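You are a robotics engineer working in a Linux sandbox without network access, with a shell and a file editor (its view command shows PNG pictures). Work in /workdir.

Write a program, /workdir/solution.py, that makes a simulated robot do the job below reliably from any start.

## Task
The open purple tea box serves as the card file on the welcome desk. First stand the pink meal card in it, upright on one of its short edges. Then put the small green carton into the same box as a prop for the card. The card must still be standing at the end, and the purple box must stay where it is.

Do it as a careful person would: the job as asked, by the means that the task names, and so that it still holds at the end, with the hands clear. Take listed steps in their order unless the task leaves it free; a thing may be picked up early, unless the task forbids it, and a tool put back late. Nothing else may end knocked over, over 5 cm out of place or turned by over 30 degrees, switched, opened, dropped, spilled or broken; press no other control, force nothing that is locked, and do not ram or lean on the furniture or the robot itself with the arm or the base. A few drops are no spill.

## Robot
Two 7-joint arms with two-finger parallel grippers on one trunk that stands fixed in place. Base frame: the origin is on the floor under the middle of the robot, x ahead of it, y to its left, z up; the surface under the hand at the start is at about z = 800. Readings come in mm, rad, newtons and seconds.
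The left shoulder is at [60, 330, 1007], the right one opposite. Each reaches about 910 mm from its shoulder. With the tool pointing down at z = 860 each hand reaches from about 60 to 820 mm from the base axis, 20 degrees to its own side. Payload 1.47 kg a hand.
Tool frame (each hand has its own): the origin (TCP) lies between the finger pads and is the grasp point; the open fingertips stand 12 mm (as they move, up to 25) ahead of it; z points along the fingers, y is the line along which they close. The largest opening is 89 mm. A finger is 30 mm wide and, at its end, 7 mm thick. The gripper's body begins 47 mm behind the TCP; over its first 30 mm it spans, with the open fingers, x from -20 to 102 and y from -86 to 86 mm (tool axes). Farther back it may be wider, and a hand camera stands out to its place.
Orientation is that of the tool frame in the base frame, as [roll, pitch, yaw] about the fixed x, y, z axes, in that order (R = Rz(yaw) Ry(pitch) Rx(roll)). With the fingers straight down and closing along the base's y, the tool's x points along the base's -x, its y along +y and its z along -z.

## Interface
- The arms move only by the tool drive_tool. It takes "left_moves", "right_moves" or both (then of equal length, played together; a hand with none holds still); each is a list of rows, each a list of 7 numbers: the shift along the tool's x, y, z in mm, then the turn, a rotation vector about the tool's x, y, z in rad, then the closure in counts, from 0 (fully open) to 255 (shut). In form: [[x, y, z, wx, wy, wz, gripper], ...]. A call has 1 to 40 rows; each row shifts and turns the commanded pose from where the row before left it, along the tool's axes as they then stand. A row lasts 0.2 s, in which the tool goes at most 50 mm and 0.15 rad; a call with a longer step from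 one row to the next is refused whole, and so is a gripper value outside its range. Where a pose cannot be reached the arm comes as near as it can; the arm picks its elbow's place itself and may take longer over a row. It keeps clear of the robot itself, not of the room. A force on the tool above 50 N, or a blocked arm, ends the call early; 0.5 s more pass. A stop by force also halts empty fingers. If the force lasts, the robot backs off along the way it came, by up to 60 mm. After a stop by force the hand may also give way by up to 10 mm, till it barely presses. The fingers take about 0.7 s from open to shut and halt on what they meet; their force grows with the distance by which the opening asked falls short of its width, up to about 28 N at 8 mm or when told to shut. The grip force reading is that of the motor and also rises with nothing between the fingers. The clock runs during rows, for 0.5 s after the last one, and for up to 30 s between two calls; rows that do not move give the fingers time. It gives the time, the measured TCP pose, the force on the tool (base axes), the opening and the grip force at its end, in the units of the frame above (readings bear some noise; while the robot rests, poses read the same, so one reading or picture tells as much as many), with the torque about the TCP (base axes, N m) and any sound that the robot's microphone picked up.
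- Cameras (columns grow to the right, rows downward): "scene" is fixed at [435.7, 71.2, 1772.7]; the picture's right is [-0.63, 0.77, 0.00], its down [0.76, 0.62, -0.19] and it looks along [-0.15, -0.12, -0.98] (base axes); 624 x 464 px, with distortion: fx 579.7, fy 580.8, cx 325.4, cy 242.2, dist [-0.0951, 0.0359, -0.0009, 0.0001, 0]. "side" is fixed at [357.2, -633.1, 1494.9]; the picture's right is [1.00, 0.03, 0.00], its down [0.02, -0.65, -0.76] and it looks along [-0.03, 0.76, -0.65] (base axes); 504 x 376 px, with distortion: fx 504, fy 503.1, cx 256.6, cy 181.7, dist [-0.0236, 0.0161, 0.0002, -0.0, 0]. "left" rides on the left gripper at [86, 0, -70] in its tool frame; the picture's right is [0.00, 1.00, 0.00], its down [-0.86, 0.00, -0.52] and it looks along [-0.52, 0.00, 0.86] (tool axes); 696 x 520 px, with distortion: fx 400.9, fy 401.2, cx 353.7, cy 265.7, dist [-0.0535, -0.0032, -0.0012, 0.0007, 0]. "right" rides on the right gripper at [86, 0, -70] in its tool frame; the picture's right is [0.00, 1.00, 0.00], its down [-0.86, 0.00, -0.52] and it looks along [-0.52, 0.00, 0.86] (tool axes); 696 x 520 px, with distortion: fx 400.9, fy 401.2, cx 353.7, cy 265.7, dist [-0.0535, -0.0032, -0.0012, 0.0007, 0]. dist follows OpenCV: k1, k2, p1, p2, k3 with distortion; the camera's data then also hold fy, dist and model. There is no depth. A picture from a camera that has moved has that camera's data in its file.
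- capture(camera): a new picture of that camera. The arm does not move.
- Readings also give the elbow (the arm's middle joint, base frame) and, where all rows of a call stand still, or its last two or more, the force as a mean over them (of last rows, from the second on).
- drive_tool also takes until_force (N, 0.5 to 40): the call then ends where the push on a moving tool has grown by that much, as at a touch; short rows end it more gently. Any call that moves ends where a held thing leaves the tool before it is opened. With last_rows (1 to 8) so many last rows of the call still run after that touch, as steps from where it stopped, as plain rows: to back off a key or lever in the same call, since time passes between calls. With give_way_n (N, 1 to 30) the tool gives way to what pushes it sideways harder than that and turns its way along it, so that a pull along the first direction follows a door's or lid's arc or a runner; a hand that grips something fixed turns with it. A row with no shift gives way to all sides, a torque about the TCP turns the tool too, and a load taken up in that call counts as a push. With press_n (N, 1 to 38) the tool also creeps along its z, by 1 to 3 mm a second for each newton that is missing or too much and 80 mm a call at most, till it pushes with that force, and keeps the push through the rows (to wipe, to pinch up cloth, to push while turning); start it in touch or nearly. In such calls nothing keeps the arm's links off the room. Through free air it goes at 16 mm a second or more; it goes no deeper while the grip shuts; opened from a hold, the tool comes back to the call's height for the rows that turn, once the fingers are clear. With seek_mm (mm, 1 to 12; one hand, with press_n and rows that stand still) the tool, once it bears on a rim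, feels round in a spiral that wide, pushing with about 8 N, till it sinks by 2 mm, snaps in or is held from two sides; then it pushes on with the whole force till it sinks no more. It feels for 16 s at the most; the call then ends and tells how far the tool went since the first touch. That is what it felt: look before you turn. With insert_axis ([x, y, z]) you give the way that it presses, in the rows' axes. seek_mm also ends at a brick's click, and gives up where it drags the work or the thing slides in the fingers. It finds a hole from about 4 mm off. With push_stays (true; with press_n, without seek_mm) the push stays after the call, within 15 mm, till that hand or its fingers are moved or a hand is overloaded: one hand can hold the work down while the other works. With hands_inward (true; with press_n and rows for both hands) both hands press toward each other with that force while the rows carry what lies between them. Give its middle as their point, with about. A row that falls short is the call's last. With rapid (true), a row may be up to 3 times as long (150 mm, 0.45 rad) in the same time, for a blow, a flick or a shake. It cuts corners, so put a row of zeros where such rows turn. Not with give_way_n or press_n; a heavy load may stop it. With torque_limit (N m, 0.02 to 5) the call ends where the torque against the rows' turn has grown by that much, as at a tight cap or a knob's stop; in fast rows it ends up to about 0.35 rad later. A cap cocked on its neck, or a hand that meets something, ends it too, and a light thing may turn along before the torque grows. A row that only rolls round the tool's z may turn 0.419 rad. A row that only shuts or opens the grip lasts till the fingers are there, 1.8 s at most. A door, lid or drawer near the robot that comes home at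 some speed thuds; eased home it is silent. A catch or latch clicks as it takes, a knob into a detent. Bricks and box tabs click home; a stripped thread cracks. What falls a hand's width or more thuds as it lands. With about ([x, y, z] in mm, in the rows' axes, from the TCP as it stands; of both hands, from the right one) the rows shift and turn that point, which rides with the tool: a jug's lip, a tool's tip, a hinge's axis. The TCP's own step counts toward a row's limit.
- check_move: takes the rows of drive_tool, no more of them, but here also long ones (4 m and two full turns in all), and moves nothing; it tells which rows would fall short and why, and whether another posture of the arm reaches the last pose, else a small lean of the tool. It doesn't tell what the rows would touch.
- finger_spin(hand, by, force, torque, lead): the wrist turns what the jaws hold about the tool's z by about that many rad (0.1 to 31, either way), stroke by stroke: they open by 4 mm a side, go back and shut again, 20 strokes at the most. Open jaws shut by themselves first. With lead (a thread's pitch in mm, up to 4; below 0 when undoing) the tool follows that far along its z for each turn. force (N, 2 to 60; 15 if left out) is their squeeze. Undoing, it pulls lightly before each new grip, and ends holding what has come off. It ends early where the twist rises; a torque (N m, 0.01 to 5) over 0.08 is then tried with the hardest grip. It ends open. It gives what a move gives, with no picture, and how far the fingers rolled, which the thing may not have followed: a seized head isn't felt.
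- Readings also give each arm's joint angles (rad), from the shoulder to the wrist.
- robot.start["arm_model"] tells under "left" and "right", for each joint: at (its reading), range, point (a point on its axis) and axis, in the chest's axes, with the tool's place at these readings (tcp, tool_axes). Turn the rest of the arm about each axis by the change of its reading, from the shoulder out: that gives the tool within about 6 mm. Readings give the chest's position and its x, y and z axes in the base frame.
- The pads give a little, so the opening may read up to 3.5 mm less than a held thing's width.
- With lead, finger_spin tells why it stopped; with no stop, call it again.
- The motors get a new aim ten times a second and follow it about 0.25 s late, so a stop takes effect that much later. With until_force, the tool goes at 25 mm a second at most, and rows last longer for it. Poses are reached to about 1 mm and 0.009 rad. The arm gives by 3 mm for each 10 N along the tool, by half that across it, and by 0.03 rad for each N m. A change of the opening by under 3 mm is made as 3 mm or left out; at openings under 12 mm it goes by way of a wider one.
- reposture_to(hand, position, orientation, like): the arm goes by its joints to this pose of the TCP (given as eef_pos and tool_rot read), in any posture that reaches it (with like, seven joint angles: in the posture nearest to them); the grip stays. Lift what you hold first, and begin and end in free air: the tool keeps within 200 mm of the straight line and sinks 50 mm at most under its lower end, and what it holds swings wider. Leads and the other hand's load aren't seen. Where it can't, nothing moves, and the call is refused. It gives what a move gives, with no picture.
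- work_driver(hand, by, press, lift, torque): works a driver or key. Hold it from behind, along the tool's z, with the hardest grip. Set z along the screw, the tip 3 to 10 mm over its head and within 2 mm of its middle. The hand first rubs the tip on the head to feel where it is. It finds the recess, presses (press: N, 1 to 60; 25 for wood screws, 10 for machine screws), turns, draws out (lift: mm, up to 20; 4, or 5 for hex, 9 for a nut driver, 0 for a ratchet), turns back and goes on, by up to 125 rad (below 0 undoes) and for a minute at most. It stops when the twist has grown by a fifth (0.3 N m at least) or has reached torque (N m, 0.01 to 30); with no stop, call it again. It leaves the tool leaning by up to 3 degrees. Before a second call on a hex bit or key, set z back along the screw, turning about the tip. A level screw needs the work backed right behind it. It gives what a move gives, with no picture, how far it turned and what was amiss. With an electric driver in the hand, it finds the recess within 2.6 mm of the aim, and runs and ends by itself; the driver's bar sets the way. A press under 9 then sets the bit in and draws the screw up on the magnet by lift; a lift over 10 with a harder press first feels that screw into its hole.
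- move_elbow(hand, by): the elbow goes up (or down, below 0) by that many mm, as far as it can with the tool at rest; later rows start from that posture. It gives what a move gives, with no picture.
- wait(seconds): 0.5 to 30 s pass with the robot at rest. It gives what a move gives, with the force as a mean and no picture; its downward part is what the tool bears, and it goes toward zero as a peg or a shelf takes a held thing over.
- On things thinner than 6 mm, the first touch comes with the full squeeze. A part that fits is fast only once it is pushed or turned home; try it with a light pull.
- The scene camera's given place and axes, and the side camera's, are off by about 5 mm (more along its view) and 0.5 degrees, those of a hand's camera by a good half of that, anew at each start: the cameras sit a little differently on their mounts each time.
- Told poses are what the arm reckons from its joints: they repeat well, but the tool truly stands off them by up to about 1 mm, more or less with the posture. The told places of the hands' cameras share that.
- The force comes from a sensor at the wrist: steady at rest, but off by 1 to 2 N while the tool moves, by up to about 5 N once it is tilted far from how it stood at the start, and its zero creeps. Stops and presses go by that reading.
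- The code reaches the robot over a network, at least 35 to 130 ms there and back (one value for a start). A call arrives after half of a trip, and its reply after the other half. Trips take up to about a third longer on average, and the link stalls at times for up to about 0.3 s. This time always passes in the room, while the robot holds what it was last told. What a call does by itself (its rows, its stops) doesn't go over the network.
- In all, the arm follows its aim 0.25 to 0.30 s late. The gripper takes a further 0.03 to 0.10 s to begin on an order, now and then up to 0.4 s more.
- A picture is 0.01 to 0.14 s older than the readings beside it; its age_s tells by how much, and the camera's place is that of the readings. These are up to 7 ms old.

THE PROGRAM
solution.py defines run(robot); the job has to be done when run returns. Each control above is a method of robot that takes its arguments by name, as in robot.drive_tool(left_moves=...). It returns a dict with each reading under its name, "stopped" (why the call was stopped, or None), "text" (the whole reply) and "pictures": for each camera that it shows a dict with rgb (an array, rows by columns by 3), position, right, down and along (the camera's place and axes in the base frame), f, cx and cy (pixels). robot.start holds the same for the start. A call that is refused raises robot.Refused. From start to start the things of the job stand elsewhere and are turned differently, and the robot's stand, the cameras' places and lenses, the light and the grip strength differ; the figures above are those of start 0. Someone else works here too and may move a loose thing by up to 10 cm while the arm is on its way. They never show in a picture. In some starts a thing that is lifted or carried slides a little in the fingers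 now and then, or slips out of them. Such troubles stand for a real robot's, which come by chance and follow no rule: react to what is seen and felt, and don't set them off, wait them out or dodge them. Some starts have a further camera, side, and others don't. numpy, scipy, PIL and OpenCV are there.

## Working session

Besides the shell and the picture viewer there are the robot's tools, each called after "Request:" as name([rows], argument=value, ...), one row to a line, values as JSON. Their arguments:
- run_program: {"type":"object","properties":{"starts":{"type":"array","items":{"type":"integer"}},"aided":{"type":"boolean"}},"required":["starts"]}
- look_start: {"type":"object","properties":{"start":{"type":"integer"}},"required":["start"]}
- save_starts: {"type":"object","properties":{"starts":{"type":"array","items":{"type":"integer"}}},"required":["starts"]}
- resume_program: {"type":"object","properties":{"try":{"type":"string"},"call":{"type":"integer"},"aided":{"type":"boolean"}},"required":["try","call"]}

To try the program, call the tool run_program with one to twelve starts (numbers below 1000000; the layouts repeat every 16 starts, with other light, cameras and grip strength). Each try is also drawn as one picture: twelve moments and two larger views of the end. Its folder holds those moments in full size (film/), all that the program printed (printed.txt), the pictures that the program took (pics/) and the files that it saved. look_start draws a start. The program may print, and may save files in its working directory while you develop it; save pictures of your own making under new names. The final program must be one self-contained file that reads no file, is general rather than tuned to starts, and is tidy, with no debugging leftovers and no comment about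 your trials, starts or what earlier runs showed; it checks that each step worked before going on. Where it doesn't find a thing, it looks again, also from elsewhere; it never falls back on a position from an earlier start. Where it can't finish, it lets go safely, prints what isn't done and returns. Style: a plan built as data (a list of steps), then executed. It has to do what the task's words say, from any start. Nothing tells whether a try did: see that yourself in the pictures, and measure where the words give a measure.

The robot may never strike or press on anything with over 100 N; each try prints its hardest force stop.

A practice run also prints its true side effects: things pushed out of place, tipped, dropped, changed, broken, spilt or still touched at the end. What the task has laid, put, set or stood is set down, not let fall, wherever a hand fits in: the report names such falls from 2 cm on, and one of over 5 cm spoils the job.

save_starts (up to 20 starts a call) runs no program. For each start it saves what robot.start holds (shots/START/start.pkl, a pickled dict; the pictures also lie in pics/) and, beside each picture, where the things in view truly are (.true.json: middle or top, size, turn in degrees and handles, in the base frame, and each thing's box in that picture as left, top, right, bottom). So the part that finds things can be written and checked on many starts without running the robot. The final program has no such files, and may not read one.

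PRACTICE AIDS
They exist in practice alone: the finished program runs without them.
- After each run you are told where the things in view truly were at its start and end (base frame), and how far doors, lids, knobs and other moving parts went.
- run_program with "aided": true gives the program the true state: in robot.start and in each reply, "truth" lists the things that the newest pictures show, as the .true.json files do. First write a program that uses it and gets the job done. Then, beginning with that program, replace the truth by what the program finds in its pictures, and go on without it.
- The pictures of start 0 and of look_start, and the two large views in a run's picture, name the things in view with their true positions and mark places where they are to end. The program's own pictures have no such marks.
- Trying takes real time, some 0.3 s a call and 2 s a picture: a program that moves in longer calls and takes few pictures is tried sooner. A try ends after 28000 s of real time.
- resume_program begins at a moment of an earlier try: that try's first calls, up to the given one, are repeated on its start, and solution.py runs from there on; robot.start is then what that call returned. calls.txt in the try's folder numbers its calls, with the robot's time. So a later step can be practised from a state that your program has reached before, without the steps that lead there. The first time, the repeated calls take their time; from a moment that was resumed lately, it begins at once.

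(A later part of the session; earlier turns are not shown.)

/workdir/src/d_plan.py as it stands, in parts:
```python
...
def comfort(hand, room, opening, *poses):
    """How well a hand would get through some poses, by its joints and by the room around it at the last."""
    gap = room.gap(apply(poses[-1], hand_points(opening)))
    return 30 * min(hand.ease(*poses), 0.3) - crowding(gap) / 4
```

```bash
    for along, aside, lean in lattice((-18, 0, 18), (-24, -12, 0, 10, 19), (1, -1)):
        slope = np.arctan2(SIDE_WALL - 1 - aside, BRIM - FLOOR)
        yield box @ shift(along, lean * aside, FLOOR) @ turn(X, -lean * slope) @ \
            pose((0, 0, CARD.size[0] / 2), np.column_stack([Z, X, Y]))
EOF
cat > src/f_run.py <<'EOF'


# ---------------------------------------------------------------- the plan

class Step(NamedTuple):
    name: str
    action: Callable
    back_to: str = ""  # the step to go on from after a trouble; the same one if left empty


PLAN = [
    Step("clear the view", Job.clear_view),
    Step("calibrate the right camera", lambda job: job.calibrate(job.right)),
    Step("find the carton", Job.find_carton),
    Step("calibrate the left camera", lambda job: job.calibrate(job.left)),
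    Step("find the desk's edge", Job.find_edge),
    Step("find the box", Job.find_box),
    Step("slide the card to the edge", Job.slide_card_to_edge),
    Step("pick up the card", Job.pick_up_card, "slide the card to the edge"),
    Step("stand the card in the box", Job.stand_card, "slide the card to the edge"),
    Step("check the card", Job.check_card),
    Step("pick up the carton", Job.pick_up_carton),
    Step("put the carton in the box", Job.put_carton_in, "pick up the carton"),
    Step("check the result", Job.check_result),
    Step("take the hands away", Job.finish),
]
TRIES = 3


def run(robot):
    job = Job(robot)
    names = [step.name for step in PLAN]
    index, troubles = 0, []
    while index < len(PLAN):
        step = PLAN[index]
        try:
            step.action(job)
            index += 1
        except Trouble as trouble:
            print(f"{step.name}: {trouble}")
            troubles.append(step.name)
            if troubles.count(step.name) >= TRIES:
                print("Not done:", "; ".join(names[index:]))
                return
            try:
                job.recover()
            except Trouble as trouble:
                print(f"recovering: {trouble}")
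            index = names.index(step.back_to or step.name)
    print("The card stands in the box, and the carton props it.")
EOF
cat > src/z_debug.py <<'EOF'


# ---- development only
import time as _t
np.set_printoptions(precision=1,suppress=True,linewidth=200)
_LOG=[]
def _log(*a): _LOG.append(' '.join(str(x) for x in a)); open('debug.txt','w').write('\n'.join(_LOG)+'\n')
def _p(m):
    return 'None' if m is None else f"{m[:3,3].round(1)} {Rotation.from_matrix(m[:3,:3]).as_euler('xyz',degrees=True).round(1)}"
_N={'card':'meal card','box':'tea box','carton':'stock cube box'}
_S={'n':0,'truth':{}}
_call=Link.call
def _c(self,control,**k):
    _S['n']+=1; r=_call(self,control,**k)
    for t in r.get('truth') or []:
        if 'centre' in t: _S['truth'][t['name']]=t
    if control=='drive_tool':
        h='left' if 'left_moves' in k else 'right'
        _log('   ',_S['n'],h[0],len(k[h+'_moves']),{a:b for a,b in k.items() if 'moves' not in a} or '','t',r['clock'],r[h+'_eef_pos'],'w',r[h+'_width'],'F',r[h+'_ft_force'],'el',round(r[h+'_elbow'][2]),(r['stopped'] or '')[:110])
    elif control=='check_move':
        if 'fall short' in r['text']: _log('   ',_S['n'],'check',r['text'][:300])
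    else: _log('   ',_S['n'],control,k)
    return r
Link.call=_c
def _tr(n):
    t=_S['truth'].get(_N[n]); return '' if t is None else f"TRUE {t['centre']} {t.get('yaw')} tilt {t.get('tilt')}"
def _wrap(cls,name,show):
    f=getattr(cls,name) if cls else globals()[name]
    def g(*a,**k):
        t=_t.time(); r=f(*a,**k); _log(' ',name,show(r,*a),f'({_t.time()-t:.1f}s)'); return r
    setattr(cls,name,g) if cls else globals().__setitem__(name,g)
_wrap(Job,'locate',lambda r,s,th,*a:f'{th.name} {_p(r)} {_tr(th.name)}')
_wrap(Job,'confirm',lambda r,s,th,*a:f'{th.name} {_p(r)} {_tr(th.name)}')
_wrap(Job,'best_seat',lambda r,s,h,*a:f'{h.name} {np.round(r,1)}')
_wrap(Job,'measure_card_in_box',lambda r,s:f"{r[0]} lean {np.degrees(np.arcsin(r[1][:2]))} {_p(s.places[CARD])} {_tr('card')} box {_tr('box')} carton {_tr('carton')}")
_wrap(Job,'slide_card',lambda r,s,sl:f'{sl.hand.name} {sl.opening} {_p(sl.start)} way {sl.way} swing {sl.swing/DEGREE:.0f} cost {sl.cost:.1f}')
_wrap(None,'card_slip',lambda r,*a:f"{_p(r)} {_tr('card')}")
_wrap(Skin,'slip',lambda r,*a:f"{_p(r)} {_tr('carton')}")
_wrap(None,'find_desk_edge',lambda r,*a:_p(r))
_fit=fit
def fit(views,thing,*a,**k):
    r=_fit(views,thing,*a,**k)
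    if len(views)==1 or not r.sound and thing is not BOX: _log('      fit',thing.name,_p(r.place),r.support.tolist(),r.sound)
    return r
def _step(s):
    def act(job):
        _log('STEP',s.name,'call',_S['n'],f'real {_t.time()-_T0:.0f}')
        try: s.action(job)
        except Trouble as e: _log('TROUBLE',e); raise
    return s._replace(action=act)
_T0=_t.time()
PLAN=[_step(s) for s in PLAN]
EOF
cat > build.sh <<'EOF'
#!/bin/sh
cd /workdir
cat src/a_head.py src/b_vision.py src/c_hand.py src/d_plan.py src/e_job.py src/f_run.py > solution.py
[ "$1" = final ] || cat src/z_debug.py >> solution.py
python -m py_compile solution.py && wc -l solution.py
EOF
chmod +x build.sh; mv src/d1.py old_d1.py; ./build.sh
cat > p1.py <<'EOF'
from data import *
import time,pickle
exec(''.join(open(f'src/{n}.py').read() for n in ('a_head','b_vision','c_hand','d_plan','e_job')))
np.set_printoptions(precision=1,suppress=True,linewidth=200)
cal=pickle.load(open('cal.pkl','rb'))
def tp(t): return level(t['centre'],t['yaw']*DEGREE)
class R: pass
ims=[]
for S,ex in ((0,250),(1,250),(3,300),(6,300),(8,250),(10,300)):
    r=R(); r.start=load(S); job=Job(r)
    D=dataset(f'runs/013_start{S}')
    V=[View(d['pic'],cal[S,'left']) for d in D if d['tag']=='card' and d['hand']=='left'][:2]
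    sc=View(loadpic(sorted(glob.glob(f'runs/013_start{S}/pics/*scene.png'))[-1][:-4]))
    from truth import truth
    T=truth(S); P={CARD:tp(T['meal card']),BOX:tp(T['tea box']),CARTON:tp(T['stock cube box'])}
    edge=level((ex,0,800),0); t=time.time(); room=Room(V+[sc],edge,P,(BOX,CARTON)); print(S,'room',round(time.time()-t,1))
    ims.append(np.vstack([cv2.resize(cv2.applyColorMap(np.uint8(np.clip(room.gaps[::-1,::-1,k]*6,0,255)),cv2.COLORMAP_VIRIDIS)[...,::-1],None,fx=1.8,fy=1.8) for k in (0,10,24)]))
    for h in job.hands:
        card=P[CARD]; t=time.time(); pl=SlidePlanner(room,edge,job.hands,h)
        for i in range(4):
            o=pl.options(card)
            if not o or pl.ready(card): break
            c,s=o[0]; card=level(card[:3,3]+s.way,heading(card)+s.swing)
            print('  taker',h.name,round(c,1),s.hand.name,s.opening,'yaw',round(wrap(heading(s.start)+np.pi)/DEGREE),'swing',round(s.swing/DEGREE),'to',card[:2,3],round(s.cost,1),round(time.time()-t,1))
    job.places=P; t=time.time(); room=Room([sc],edge,P,())
    print('  seat',[np.round(job.best_seat(h,room),1) for h in job.hands],round(time.time()-t,1))
save('pics/m.png',np.hstack(ims))
EOF
python p1.py
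```

```text
1294 solution.py
0 room 0.5
  taker left 3.0 left 88.8 yaw 18 swing 101 to [325. 115.] 1.6 1.7
  taker left 1.4 left 25.0 yaw 0 swing 0 to [263. 110.] 1.4 1.7
  taker right 2.8 right 88.8 yaw -162 swing 43 to [325. -10.] 1.3 2.4
  taker right 1.5 right 25.0 yaw 0 swing 0 to [263. -60.] 1.5 2.4
  seat [array([16.5,  0. ,  1. ,  0. ]), array([12.2,  0. ,  1. ,  3.1])] 0.6
1 room 0.4
  taker left 3.6 right 88.8 yaw -88 swing 27 to [325. 115.] 2.2 2.1
  taker left 1.4 left 25.0 yaw 0 swing 0 to [263. 110.] 1.4 2.1
  taker right 100.2 right 88.8 yaw -88 swing -31 to [325. -45.] 75.7 2.9
  taker right 24.5 left 25.0 yaw 45 swing 0 to [263. -60.] 20.2 2.9
  seat [array([11.9,  3.1,  1. ,  3.1]), array([12.2,  0. ,  1. ,  3.1])] 0.5
3 room 0.4
  taker left 1.4 left 25.0 yaw 0 swing 0 to [313.  60.] 1.4 0.0
  taker right 9.2 right 88.8 yaw -64 swing -55 to [375. -10.] 1.5 2.7
  taker right 7.8 right 25.0 yaw -135 swing 0 to [313. -60.] 7.8 2.7
  seat [array([16. ,  3.1,  1. ,  0. ]), array([16. ,  3.1,  1. ,  0. ])] 0.7
6 room 0.4
  taker left 2.7 left 88.8 yaw 84 swing 35 to [375. 185.] 1.3 2.2
  taker left 1.4 left 25.0 yaw 0 swing 0 to [313. 160.] 1.4 2.2
  taker right 71.5 left 25.0 yaw 0 swing 0 to [ 375. -150.] 24.9 2.6
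  taker right 46.7 left 88.8 yaw 84 swing -23 to [ 375. -115.] 45.3 2.8
  taker right 1.4 right 25.0 yaw 0 swing 0 to [ 313. -110.] 1.4 2.8
  seat [array([13.8,  3.1,  1. ,  3.1]), array([13.8,  3.1,  1. ,  3.1])] 0.7
8 room 0.4
  taker left 4.9 right 88.8 yaw 8 swing -69 to [325. 150.] 3.5 2.3
  taker left 1.4 left 25.0 yaw 0 swing 0 to [263. 160.] 1.4 2.3
  taker right 69.3 left 88.8 yaw 8 swing 53 to [325. -10.] 24.6 2.9
  taker right 44.7 left 25.0 yaw 45 swing 0 to [263. -60.] 33.2 2.9
  seat [array([18. ,  3.1,  1. ,  3.1]), array([18. ,  3.1,  1. ,  3.1])] 0.5
10 room 0.4
  taker left 2.7 left 88.8 yaw 136 swing -17 to [375.  10.] 1.2 1.8
  taker left 1.5 left 25.0 yaw 0 swing 0 to [313.  60.] 1.5 1.8
  taker right 4.5 right 25.0 yaw -45 swing 0 to [375. -80.] 1.5 2.4
  taker right 3.0 right 88.8 yaw -44 swing -75 to [375. -10.] 1.5 2.4
  taker right 1.5 right 25.0 yaw 0 swing 0 to [313. -60.] 1.5 2.5
  seat [array([16.2,  0. , -1. ,  0. ]), array([16.2,  0. , -1. ,  0. ])] 0.7
```

View /workdir/pics/m.png

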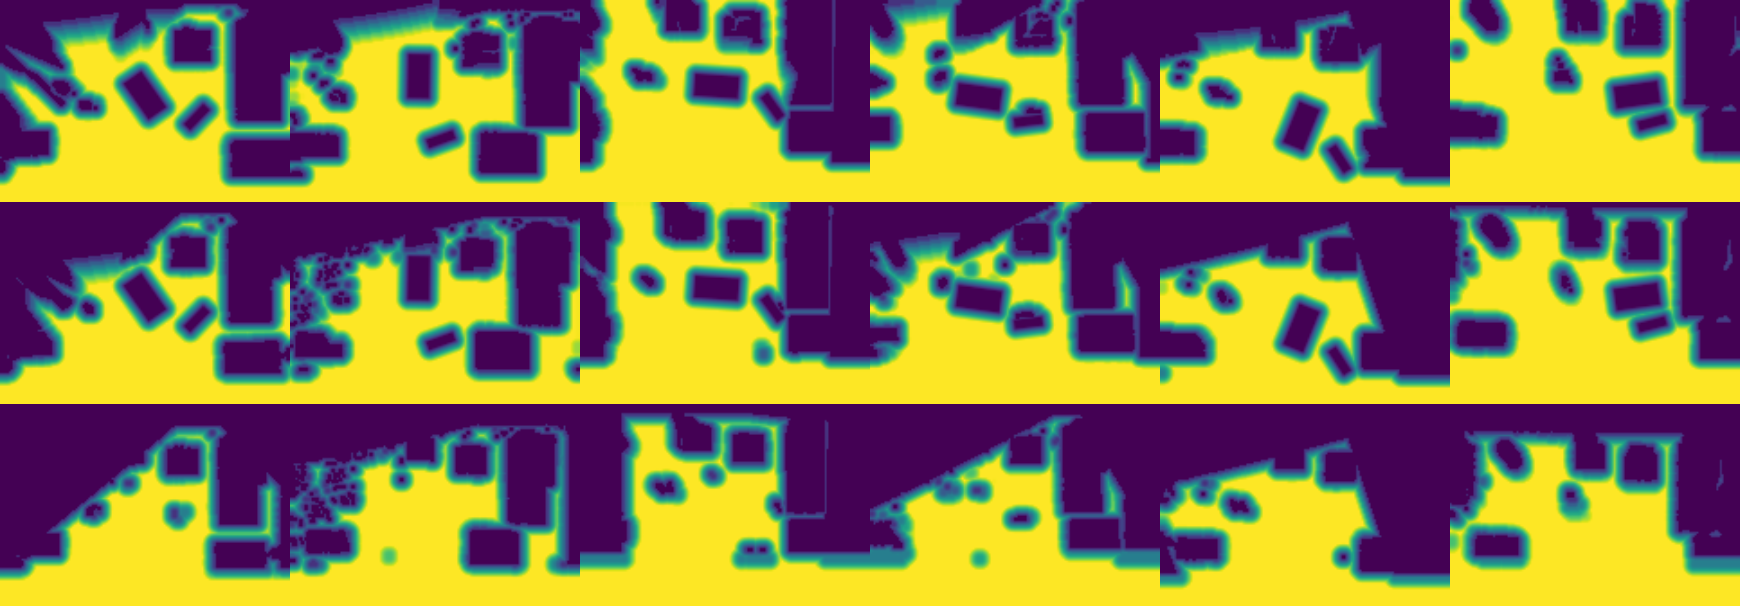

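```bash
cd /workdir && sed -i 's|return 30 \* min(hand.ease(\*poses), 0.3) - crowding(gap) / 4|return 30 * min(hand.ease(*poses), 0.25) - crowding(gap) / 3|' src/d_plan.py && ./build.sh
```

```text
1294 solution.py
```

Request:
run_program(starts=[0], aided=true)

```text
start 0: the program ran to its end; ended at 242 s after 226 calls; force stops 1, the hardest at 50 N; side effects: stock cube box is still touched; picture: runs/014_start0/film.png
truly, at the start (base frame, mm): meal card middle [316.0, 28.0, 801.0], turned -72.0 degrees; tea box top [531.0, 0.0, 803.0], turned 35.0 degrees; stock cube box middle [459.0, -173.0, 836.0], turned -44.0 degrees; tea box middle [531.0, 0.0, 839.0], turned 35.0 degrees; rubber stamp middle [492.0, 180.0, 839.0], turned -90.0 degrees; ticket tray middle [312.0, -380.0, 810.0], turned -90.0 degrees; coin middle [370.0, 350.0, 805.0], turned 90.0 degrees; guest counter count button middle [690.0, -178.0, 863.0], slid to -0.0 (shut 0.0, open 4.0); guest counter reset button middle [690.0, -136.0, 863.0], slid to -0.0 (shut 0.0, open 4.0); sanitiser pump middle [714.0, 40.0, 964.0], slid to -0.0 (shut 0.0, open 13.0); coin middle [370.0, 400.0, 805.0], turned 90.0 degrees; coin dish middle [370.0, 400.0, 804.0], turned -90.0 degrees; meal ticket printer print button middle [628.0, -405.0, 888.0], slid to -0.0 (shut 0.0, open 4.0)
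truly, at the end (base frame, mm): meal card middle [532.0, 31.0, 866.0], turned -55.0 degrees; tea box top [531.0, 0.0, 803.0], turned 35.0 degrees; stock cube box middle [459.0, -174.0, 977.0], turned -44.0 degrees; tea box middle [531.0, 0.0, 839.0], turned 35.0 degrees; guest counter reset button middle [690.0, -136.0, 863.0], slid to -0.0 (shut 0.0, open 4.0); guest counter count button middle [690.0, -178.0, 863.0], slid to -0.0 (shut 0.0, open 4.0); coin middle [370.0, 350.0, 805.0], turned 90.0 degrees; coin middle [370.0, 400.0, 805.0], turned 90.0 degrees; coin dish middle [370.0, 400.0, 804.0], turned -90.0 degrees; coin middle [370.0, 450.0, 805.0], turned 90.0 degrees; ticket tray middle [312.0, -380.0, 810.0], turned -90.0 degrees; sanitiser pump middle [714.0, 40.0, 964.0], slid to -0.0 (shut 0.0, open 13.0); meal ticket printer print button middle [628.0, -405.0, 888.0], slid to -0.0 (shut 0.0, open 4.0); rubber stamp middle [492.0, 180.0, 839.0], turned -90.0 degrees; meal ticket printer lid middle [716.0, -380.0, 892.0], turned to -0.0 degrees (shut 0.0, open 100.0); sanitiser bottle middle [730.0, 40.0, 869.0], turned -90.0 degrees
truly, parts that move: guest counter count button slides from 0 (shut) to 4 (open) mm: -0 at the start, -0 to -0 on the way, -0 at the end; guest counter reset button slides from 0 (shut) to 4 (open) mm: -0 at the start, -0 to -0 on the way, -0 at the end; sanitiser pump slides from 0 (shut) to 13 (open) mm: -0 at the start, -0 to -0 on the way, -0 at the end; meal ticket printer print button slides from 0 (shut) to 4 (open) mm: -0 at the start, -0 to -0 on the way, -0 at the end; meal ticket printer lid turns from 0 (shut) to 100 (open) degrees: -0 at the start, -0 to -0 on the way, -0 at the end; top welcome desk drawer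 slides from 0 (shut) to 468 (open) mm: 0 at the start, 0 to 0 on the way, 0 at the end
put the carton in the box: the right hand cannot get to [ 496.  -20. 1026.]
put the carton in the box: the right hand cannot get to [ 496.  -20. 1026.]
put the carton in the box: the right hand cannot get to [ 496.  -20. 1026.]
Not done: put the carton in the box; check the result; take the hands away
```

```bash
cd /workdir && cut -c1-230 runs/014_start0/debug.txt | grep -v "capture" | tail -150
```

```text
    13 r 7  t 10.7 [296.1, 33.2, 1010.0] w 88.8 F [0.1, 0.3, -0.4] el 1305 
    16 r 12  t 14.1 [312.6, 45.6, 1005.9] w 88.8 F [0.3, 0.0, -0.1] el 1303 
    18 r 2  t 15.3 [312.1, 45.8, 959.4] w 88.8 F [0.4, -0.3, -0.5] el 1302 
    21 r 2  t 16.6 [311.6, 45.7, 1005.7] w 88.8 F [0.2, -0.4, -0.5] el 1303 
    23 r 12  t 19.9 [326.4, 31.4, 1004.1] w 88.8 F [0.1, -0.3, -0.1] el 1304 
    25 r 1  t 20.9 [326.2, 30.9, 984.7] w 88.8 F [-0.1, -0.1, -0.3] el 1303 
      fit card [315.1  34.1 801. ] [  0.    0.  107.9] [[153.0, 69.0, 0.0]] True
STEP find the carton call 26 real 46
    30 r 1  t 22.7 [325.8, 30.6, 1004.8] w 88.8 F [0.4, -0.7, 0.1] el 1304 
    32 r 7  t 24.9 [484.3, -177.4, 1025.6] w 88.8 F [0.3, 0.2, 0.1] el 1304 
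    35 r 13  t 28.6 [454.1, -156.4, 1026.1] w 88.8 F [-0.2, -0.5, -0.2] el 1304 
  locate carton [ 460.4 -173.6  836. ] [  0.    0.  136.4] TRUE [459.0, -173.0, 836.0] -44.0 tilt 0 (16.9s)
STEP calibrate the left camera call 36 real 63
    38 r 7  t 31.3 [330.7, -359.6, 1120.5] w 88.8 F [0.1, -0.2, 0.0] el 1249 
    40 l 9  t 34.1 [309.4, 15.3, 1025.3] w 88.8 F [-0.8, -0.3, -0.2] el 1303 
    43 l 7  t 36.5 [306.1, 22.0, 1010.0] w 88.8 F [-0.2, 0.3, 0.3] el 1303 
    46 l 12  t 39.9 [321.0, 9.3, 1005.3] w 88.8 F [0.0, 0.2, 0.2] el 1304 
    48 l 2  t 41.1 [321.1, 8.8, 959.8] w 88.8 F [-0.1, 0.2, -0.3] el 1304 
    51 l 2  t 42.5 [321.7, 9.0, 1005.5] w 88.8 F [-0.2, 0.4, 0.4] el 1304 
    53 l 12  t 45.8 [335.1, 24.2, 1005.3] w 88.8 F [0.0, 0.0, 0.0] el 1304 
    55 l 1  t 46.8 [335.5, 23.7, 984.6] w 88.8 F [-0.3, 0.1, 0.4] el 1304 
      fit card [313.6  31.1 801. ] [  0.    0.  108.1] [[120.0, 69.0, 0.0]] True
STEP find the desk's edge call 56 real 98
    58 l 1  t 48.1 [334.9, 24.4, 1005.3] w 88.8 F [0.2, 0.3, 0.3] el 1304 
    60 l 3  t 49.7 [305.9, 99.6, 1005.5] w 88.8 F [0.1, 0.1, -0.1] el 1290 
  find_desk_edge [251.7   0.  800. ] [0.  0.  0.2] (0.0s)
STEP find the box call 61 real 104
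    65 l 6  t 52.2 [529.3, 16.0, 1025.2] w 88.8 F [-0.1, -0.4, 0.1] el 1270 
    68 l 18  t 56.8 [329.8, 361.0, 1117.4] w 88.8 F [-0.4, 0.2, 0.2] el 1258 
    70 r 11  t 59.8 [543.6, 3.1, 1025.2] w 88.8 F [0.4, -0.5, 0.2] el 1257 
    73 r 11  t 63.8 [330.7, -360.0, 1119.8] w 88.8 F [0.3, -0.6, -0.3] el 1249 
    75 l 11  t 66.8 [510.3, 8.5, 1026.7] w 88.8 F [-0.2, 0.0, 0.4] el 1277 
    78 l 13  t 70.5 [543.8, -12.5, 1024.7] w 88.8 F [-0.5, 0.0, -0.3] el 1254 
  locate box [530.1   1.5 839. ] [ 0.  0. 35.] TRUE [531.0, 0.0, 839.0] 35.0 tilt 0 (42.6s)
    81 l 9  t 74.2 [542.0, 10.4, 1024.3] w 88.8 F [-0.6, -0.1, 0.0] el 1262 
      fit box [529.9   0.2 839. ] [ 0.   0.  35.3] [[204.0, 39.0, 0.0]] True
  confirm box [529.9   0.2 839. ] [ 0.   0.  35.3] TRUE [531.0, 0.0, 839.0] 35.0 tilt 0 (0.0s)
STEP slide the card to the edge call 82 real 154
    84 l 6  t 76.5 [330.0, 28.6, 1025.2] w 88.8 F [-0.5, -0.5, -0.2] el 1304 
    87 l 13  t 80.2 [319.5, 11.1, 1025.5] w 88.8 F [-0.1, -0.1, 0.0] el 1303 
  locate card [315.7  28.  801. ] [  0.   0. 108.] TRUE [316.0, 28.0, 801.0] -72.0 tilt 0 (12.8s)
  best_seat left [15.  0.  1.  0.] (0.2s)
  best_seat right [8.5 3.1 1.  0. ] (0.2s)
    92 l 10  t 88.5 [315.5, 28.1, 1004.7] w 88.8 F [-0.2, 0.0, -0.2] el 1301 
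    94 l 3  t 89.9 [315.9, 28.3, 912.6] w 88.8 F [-0.4, -0.1, 0.0] el 1303 
      fit card [315.4  28.4 801. ] [  0.    0.  108.1] [[240.0, 138.0, 0.0]] True
  confirm card [315.4  28.4 801. ] [  0.    0.  108.1] TRUE [316.0, 28.0, 801.0] -72.0 tilt 0 (0.0s)
    97 l 5  t 91.9 [315.3, 28.6, 828.1] w 88.8 F [-0.3, -0.1, 0.0] el 1300 
    98 l 1  t 92.8 [315.6, 27.5, 828.6] w 88.8 F [-0.3, -0.2, 0.1] el 1300 
    99 l 1  t 93.7 [315.4, 27.4, 828.5] w 88.8 F [-0.2, -0.1, -0.1] el 1300 
    100 l 7 {'until_force': 3} t 95.5 [316.3, 27.7, 814.3] w 88.8 F [0.1, -0.2, 1.1] el 1298 stopped in row 6 (left hand): the force on the tool changed by as much as was asked; the commanded pose now li
    101 l 3 {'press_n': 6} t 96.8 [316.5, 27.3, 814.1] w 89.2 F [-1.3, 1.6, 7.1] el 1298 
    102 l 40 {'press_n': 6} t 97.8 [317.0, 27.4, 814.6] w 88.8 F [-0.1, -0.1, 0.3] el 1298 stopped in row 2 (left hand): the force on the tool passed its limit at 50 N (the readings are from after the 
    103 l 3  t 99.0 [316.3, 27.6, 844.2] w 88.8 F [-0.3, 0.0, 0.1] el 1302 
  slide_card left 88.8 [315.7  28.  814.5] [-180.    0. -162.] way [10.6 87.3  0. ] swing 101 cost 1.6 (36.8s)
    105 l 7  t 101.4 [316.8, 27.2, 1005.7] w 88.8 F [-0.1, -0.2, -0.3] el 1301 
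    107 l 3  t 102.8 [313.0, 107.8, 1024.1] w 88.8 F [0.2, -0.3, -0.1] el 1283 
    110 l 3  t 104.4 [302.3, 15.5, 1025.6] w 88.8 F [-0.4, 0.1, -0.3] el 1302 
    113 l 13  t 108.0 [321.7, 13.0, 1025.8] w 88.8 F [-0.3, 0.0, 0.0] el 1304 
  locate card [316.   27.8 801. ] [  0.   0. -72.] TRUE [316.0, 28.0, 801.0] -72.0 tilt 0 (20.3s)
    118 l 14  t 114.3 [316.0, 28.7, 1004.6] w 88.8 F [0.2, 0.1, 0.5] el 1301 
    120 l 3  t 115.8 [315.9, 27.8, 911.5] w 88.8 F [0.0, 0.0, -0.4] el 1304 
      fit card [315.7  27.6 801. ] [  0.   0. -72.] [[240.0, 138.0, 0.0]] True
  confirm card [315.7  27.6 801. ] [  0.   0. -72.] TRUE [316.0, 28.0, 801.0] -72.0 tilt 0 (0.0s)
    123 l 5  t 117.8 [316.2, 27.6, 829.0] w 88.8 F [0.0, 0.0, 0.1] el 1300 
    124 l 1  t 118.7 [315.9, 28.4, 828.3] w 88.8 F [-0.5, -0.3, 0.4] el 1300 
    125 l 1  t 119.5 [315.0, 27.3, 828.4] w 88.8 F [-0.6, 0.0, -0.1] el 1300 
    126 l 6 {'until_force': 3} t 121.3 [316.5, 27.2, 814.8] w 88.8 F [-0.2, 0.1, 0.9] el 1298 stopped in row 6 (left hand): the force on the tool changed by as much as was asked; the commanded pose now li
    127 l 3 {'press_n': 6} t 122.6 [316.7, 26.7, 814.4] w 89.2 F [-1.2, 1.3, 6.4] el 1298 
    128 l 40 {'press_n': 6} t 131.3 [327.7, 118.1, 814.3] w 89.2 F [-1.8, -1.1, 7.7] el 1304 
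    129 l 3  t 132.6 [326.6, 120.2, 841.1] w 88.8 F [0.0, -0.2, 0.1] el 1303 
  slide_card left 88.8 [316.   27.8 814.5] [-180.    0. -162.] way [10.3 87.5  0. ] swing 101 cost 1.6 (53.9s)
    131 l 7  t 134.8 [326.9, 119.8, 1004.6] w 88.8 F [-0.3, 0.1, -0.4] el 1289 
    133 l 2  t 136.0 [334.3, 101.7, 1025.4] w 88.8 F [0.0, -0.3, -0.4] el 1294 
    136 l 13  t 139.6 [322.5, 102.8, 1025.0] w 88.8 F [0.2, -0.4, -0.5] el 1281 
  locate card [334.5 111.8 801. ] [   0.     0.  -152.1] TRUE [335.0, 112.0, 801.0] 28.0 tilt 0 (15.2s)
    141 l 5  t 142.5 [347.6, 111.4, 1005.2] w 24.8 F [-0.1, 0.1, 0.2] el 1280 
    143 l 3  t 143.9 [347.9, 112.6, 911.5] w 24.8 F [0.3, -0.1, -0.2] el 1288 
      fit card [334.3 111.8 801. ] [   0.     0.  -152.1] [[240.0, 138.0, 0.0]] True
  confirm card [334.3 111.8 801. ] [   0.     0.  -152.1] TRUE [335.0, 112.0, 801.0] 28.0 tilt 0 (0.0s)
    146 l 4  t 145.7 [347.4, 111.9, 841.5] w 24.8 F [-0.1, -0.1, 0.2] el 1299 
    147 l 7 {'until_force': 3} t 147.6 [348.0, 111.3, 827.7] w 24.8 F [-0.1, -0.2, 0.2] el 1300 stopped in row 6 (left hand): the force on the tool changed by as much as was asked; the commanded pose now li
    148 l 3 {'press_n': 8} t 148.9 [348.2, 110.9, 827.3] w 25.2 F [-3.2, 2.3, 10.6] el 1300 
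    149 l 15 {'press_n': 8} t 152.6 [274.8, 108.2, 827.5] w 25.2 F [3.5, -0.4, 7.2] el 1293 
    150 l 3  t 153.9 [272.9, 109.2, 853.3] w 24.8 F [0.2, -0.2, 0.2] el 1286 
  slide_card left 25.0 [347.5 111.8 827.3] [180.   0. 180.] way [-70.2  -1.7   0. ] swing 0 cost 1.5 (30.0s)
    152 l 7  t 156.1 [272.8, 109.6, 1005.4] w 24.8 F [0.3, -0.2, -0.4] el 1262 
    154 l 1  t 157.1 [250.5, 109.5, 1024.3] w 24.8 F [0.0, 0.1, 0.1] el 1256 
    157 l 13  t 160.7 [258.1, 92.6, 1026.1] w 24.8 F [0.1, -0.3, 0.0] el 1279 
  locate card [262.1 108.4 801. ] [   0.     0.  -151.9] TRUE [262.0, 108.0, 801.0] 28.0 tilt 0 (14.0s)
STEP pick up the card call 160 real 353
    162 l 9  t 164.6 [261.3, 108.4, 1004.7] w 35.9 F [0.1, -0.2, -0.4] el 1266 
    164 l 1  t 165.6 [262.1, 108.8, 970.6] w 35.9 F [0.1, -0.2, -0.3] el 1268 
    166 l 16  t 170.6 [176.8, 62.4, 886.0] w 35.9 F [0.0, -0.1, 0.0] el 1240 
      fit card [263.9 109.  801. ] [   0.     0.  -152.1] [[240.0, 138.0, 0.0]] True
  confirm card [263.9 109.  801. ] [   0.     0.  -152.1] TRUE [262.0, 108.0, 801.0] 28.0 tilt 0 (0.0s)
    169 l 4  t 172.4 [176.4, 62.0, 810.0] w 35.9 F [0.2, 0.2, 0.0] el 1189 
    170 l 1  t 173.3 [175.8, 63.4, 810.2] w 35.9 F [-0.2, 0.1, 0.0] el 1188 
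    171 l 1  t 174.2 [175.4, 61.6, 809.5] w 35.9 F [0.0, 0.2, 0.0] el 1188 
    172 l 7 {'until_force': 4} t 176.5 [212.2, 81.0, 809.9] w 35.9 F [0.1, 0.1, -0.3] el 1203 
    173 l 4  t 178.0 [210.9, 82.0, 825.8] w 15.9 F [-0.1, 0.2, -0.1] el 1214 
    174 l 2  t 179.2 [210.8, 81.9, 825.7] w 2.2 F [-0.2, 0.3, -0.1] el 1214 
    176 l 6  t 181.2 [255.4, 81.8, 871.4] w 2.2 F [0.1, 0.3, 0.2] el 1255 
    178 l 4  t 182.9 [255.3, 80.7, 970.4] w 2.2 F [-0.1, 0.2, -0.1] el 1301 
    180 l 16  t 186.9 [326.6, 143.2, 1054.2] w 2.2 F [0.3, -0.1, -0.2] el 1283 
STEP stand the card in the box call 180 real 408
  best_seat left [15.  0.  1.  0.] (0.2s)
    182 l 7  t 189.8 [529.4, 14.6, 1024.4] w 2.2 F [0.2, 0.0, 0.4] el 1280 
    183 l 1  t 190.7 [529.4, 16.6, 1024.6] w 2.2 F [0.3, 0.1, -0.2] el 1281 
    184 l 1  t 191.6 [529.0, 15.4, 1025.9] w 2.2 F [0.2, 0.0, -0.1] el 1281 
      fit box [531.    0.4 839. ] [ 0.  0. 35.] [[213.0, 75.0, 0.0]] True
  confirm box [531.    0.4 839. ] [ 0.  0. 35.] TRUE [531.0, 0.0, 839.0] 35.0 tilt 0 (0.0s)
  card_slip [-0.1  0.   0. ] [0.  0.3 0. ] TRUE [533.0, 9.0, 965.0] -52.0 tilt 96 (0.0s)
    187 l 1  t 192.8 [529.9, 15.7, 1025.8] w 2.2 F [0.2, 0.3, -0.2] el 1281 
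    188 l 1  t 193.7 [530.6, 16.6, 1024.5] w 2.2 F [-0.1, -0.1, -0.2] el 1280 
    189 l 1  t 194.6 [531.3, 15.9, 1025.6] w 2.2 F [0.1, -0.1, -0.5] el 1281 
    190 l 30 {'until_force': 2} t 201.3 [528.4, 35.1, 939.4] w 2.2 F [0.0, -0.2, -0.3] el 1279 
    191 l 13 {'until_force': 2} t 203.9 [528.5, 35.4, 927.2] w 2.2 F [-0.2, 0.3, 0.1] el 1278 stopped in row 10 (left hand): the force on the tool changed by as much as was asked; the commanded pose now l
    192 l 2  t 205.2 [528.5, 35.4, 927.2] w 20.0 F [-0.3, 0.0, -0.3] el 1278 
    194 l 5  t 207.0 [525.3, 39.8, 976.8] w 20.0 F [0.2, -0.1, -0.8] el 1285 
STEP check the card call 194 real 464
    196 l 2  t 208.2 [524.7, 39.6, 1005.3] w 88.4 F [0.2, 0.0, -0.4] el 1287 
    198 l 5  t 210.0 [526.2, -13.0, 1039.7] w 88.4 F [0.1, 0.0, -0.4] el 1261 
    201 l 8  t 212.8 [539.9, -12.4, 1040.2] w 88.4 F [0.1, 0.1, -0.3] el 1255 
  measure_card_in_box [ 18.2  18.8 -38. ] lean [0.  6.6] [531.   32.2 864.1] [179.4  83.4 -55.3] TRUE [532.0, 31.0, 866.0] -55.0 tilt 97 box TRUE [531.0, 0.0, 839.0] 35.0 tilt 0 carton TRUE [459.0, -173.0, 836.0] -44.0 tilt 0 (11.
STEP pick up the carton call 202 real 475
    204 l 11  t 216.2 [330.0, 360.8, 1120.3] w 88.4 F [-0.1, -0.2, -0.3] el 1263 
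    206 r 7  t 219.2 [452.6, -162.3, 1025.4] w 88.8 F [-0.3, -0.1, 0.5] el 1304 
    209 r 13  t 223.6 [474.3, -168.2, 1025.3] w 88.8 F [0.0, -0.5, -0.1] el 1304 
  locate carton [ 459.6 -173.   836. ] [  0.    0.  135.1] TRUE [459.0, -173.0, 836.0] -44.0 tilt 0 (18.4s)
    212 r 15  t 228.4 [438.9, -152.8, 1004.7] w 39.6 F [-0.1, -0.8, 0.4] el 1304 
    214 r 2  t 229.6 [438.9, -153.3, 935.2] w 39.6 F [0.0, -0.3, 0.4] el 1304 
      fit carton [ 459.6 -172.4  836. ] [  0.    0.  135.7] [[156.0, 15.0, 0.0]] True
  confirm carton [ 459.6 -172.4  836. ] [  0.    0.  135.7] TRUE [459.0, -173.0, 836.0] -44.0 tilt 0 (0.0s)
    217 r 2  t 231.1 [439.0, -151.5, 909.2] w 39.6 F [0.0, -0.3, 0.4] el 1304 
    218 r 1  t 231.9 [438.8, -151.7, 908.9] w 39.6 F [0.2, -0.3, 0.0] el 1303 
    219 r 1  t 232.8 [438.8, -153.2, 910.5] w 39.6 F [0.2, -0.5, 0.1] el 1304 
    220 r 7 {'until_force': 2} t 234.9 [438.9, -151.9, 884.9] w 39.6 F [-0.1, -0.9, 0.5] el 1302 
    221 r 2  t 236.2 [438.8, -151.9, 884.9] w 26.6 F [-0.4, -0.9, 0.4] el 1302 
    222 r 2  t 237.3 [438.8, -151.9, 884.9] w 24.1 F [-0.1, -0.8, 0.4] el 1302 
    223 r 2  t 238.6 [438.8, -151.9, 884.9] w 23.7 F [-0.1, -0.6, 0.4] el 1302 
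    226 r 10  t 241.6 [438.9, -153.2, 1025.9] w 23.7 F [0.3, -0.6, -0.7] el 1304 
STEP put the carton in the box call 226 real 531
TROUBLE the right hand cannot get to [ 496.  -20. 1026.]
STEP pick up the carton call 226 real 531
STEP put the carton in the box call 226 real 531
TROUBLE the right hand cannot get to [ 496.  -20. 1026.]
STEP pick up the carton call 226 real 531
STEP put the carton in the box call 226 real 531
TROUBLE the right hand cannot get to [ 496.  -20. 1026.]
```

```bash
cd /workdir && ls && wc -l src/* && cat build.sh && cat src/a_head.py
```

```text
__pycache__
build.sh
cal.pkl
data.py
e1.py
e2.py
e3.py
e4.py
e5.py
e6.py
e7.py
e8.py
geo.py
kin.py
old_d1.py
p1.py
pics
runs
shots
solution.py
src
start0
t1.py
t2.py
t3.py
truth.py
v0.py
v1.py
v2.py
v3.py
v4.py
v5.py
v6.py
v7.py
xlib.py
  131 src/a_head.py
  321 src/b_vision.py
  183 src/c_hand.py
  147 src/d_plan.py
  410 src/e_job.py
   50 src/f_run.py
   52 src/z_debug.py
 1294 total
#!/bin/sh
cd /workdir
cat src/a_head.py src/b_vision.py src/c_hand.py src/d_plan.py src/e_job.py src/f_run.py > solution.py
[ "$1" = final ] || cat src/z_debug.py >> solution.py
python -m py_compile solution.py && wc -l solution.py
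"""Stands the meal card in the tea box and puts the green carton beside it as a prop.

Lengths are in mm, angles in rad, forces in N. Poses are 4 x 4 matrices in the base frame.
"""
import copy
import itertools
from typing import Callable, NamedTuple

import cv2
import numpy as np
from scipy import ndimage
from scipy.optimize import least_squares, minimize
from scipy.spatial.transform import Rotation

X, Y, Z = np.eye(3)
DEGREE = np.pi / 180

DESK = 800.0
MAX_OPENING = 88.8


class Thing(NamedTuple):
    name: str
    colour: str
    size: tuple
    outline: tuple  # the size by which it shows, less its rounded edges


CARD = Thing("card", "pink", (127.0, 76.0, 2.0), (127.0, 76.0, 2.0))
BOX = Thing("box", "purple", (140.0, 66.0, 78.0), (132.0, 58.0, 75.0))
CARTON = Thing("carton", "green", (88.0, 24.0, 72.0), (85.0, 21.0, 70.0))

# The box's bright rim, from the box's middle. It lies off centre, since one long wall leans in.
RIM_X, RIM_Y, RIM_Z = (-63.3, 62.0), (-23.5, 27.6), 37.0
EDGE_STEP = 3  # between the points at which edges are looked for

# The room in the box, from the box's middle.
END_WALL, SIDE_WALL, FLOOR, BRIM = 60.5, 27.3, -36.0, 39.0

# The card is taken where it juts out over the desk's edge.
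LEDGE = 13.0  # how far its middle stays inside the edge
PICK_ANGLE, PICK_ANGLE_SLACK = 29 * DEGREE, 7 * DEGREE  # of its long axis, which keeps the wrist off the robot
PICK_SLOPE = 12 * DEGREE
CARD_REACH = 124.0  # from the TCP to the held card's foot

# The card stands toward one end of the box and leans on a long wall; the carton blocks its foot.
CARD_ALONG, CARD_ASIDE, CARD_LEAN = 18.5, 17.0, 6 * DEGREE
CARTON_DEPTH = 12.0  # of the grip, since only the fingers' thin tips fit into the box beside the carton
TIP_DEPTH = 7.5  # how far the fingertips may go under the rim


class Trouble(Exception):
    """A step did not work out; it may be tried again."""


# ---------------------------------------------------------------- geometry

def pose(position=(0, 0, 0), axes=np.eye(3)):
    matrix = np.eye(4)
    matrix[:3, :3], matrix[:3, 3] = axes, position
    return matrix


def shift(x=0.0, y=0.0, z=0.0):
    return pose((x, y, z))


def turn(axis, angle):
    return pose(axes=Rotation.from_rotvec(axis * angle).as_matrix())


def nudge(six):
    return pose(six[:3], Rotation.from_rotvec(six[3:]).as_matrix())


def inverse(matrix):
    return pose(-matrix[:3, :3].T @ matrix[:3, 3], matrix[:3, :3].T)


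def apply(matrix, points):
    return np.asarray(points, float) @ matrix[:3, :3].T + matrix[:3, 3]


def rotation_between(a, b):
    """The rotation vector, in base axes, that takes pose a's axes to pose b's."""
    return Rotation.from_matrix(b[:3, :3] @ a[:3, :3].T).as_rotvec()


def apart(a, b):
    """Distance and angle between two poses."""
    return np.linalg.norm(a[:3, 3] - b[:3, 3]), np.linalg.norm(rotation_between(a, b))


def heading(matrix):
    return np.arctan2(matrix[1, 0], matrix[0, 0])


def wrap(angle, period=2 * np.pi):
    return (angle + period / 2) % period - period / 2


def level(position, yaw):
    return pose(position) @ turn(Z, yaw)


def raised(matrix, height):
    return shift(z=max(0.0, height - matrix[2, 3])) @ matrix


def pointing_down(position, yaw):
    """A tool pose with the fingers down; the hand's camera looks toward yaw."""
    return level(position, yaw) @ turn(Y, np.pi)


def between(a, b, step, swing, long_way=False):
    """The poses that lead from a to b in even steps of at most step and swing."""
    rotation = rotation_between(a, b)
    if long_way:
        rotation *= 1 - 2 * np.pi / np.linalg.norm(rotation)
    way = b[:3, 3] - a[:3, 3]
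    count = int(np.ceil(max(np.linalg.norm(way) / step, np.linalg.norm(rotation) / swing, 1)))
    return [pose(a[:3, 3] + way * part, Rotation.from_rotvec(rotation * part).as_matrix() @ a[:3, :3])
            for part in np.arange(1, count + 1) / count]


def lattice(xs, ys, zs):
    return np.array(list(itertools.product(xs, ys, zs)), float)


def corners(size):
    return lattice(*[(-side / 2, side / 2) for side in size])
```

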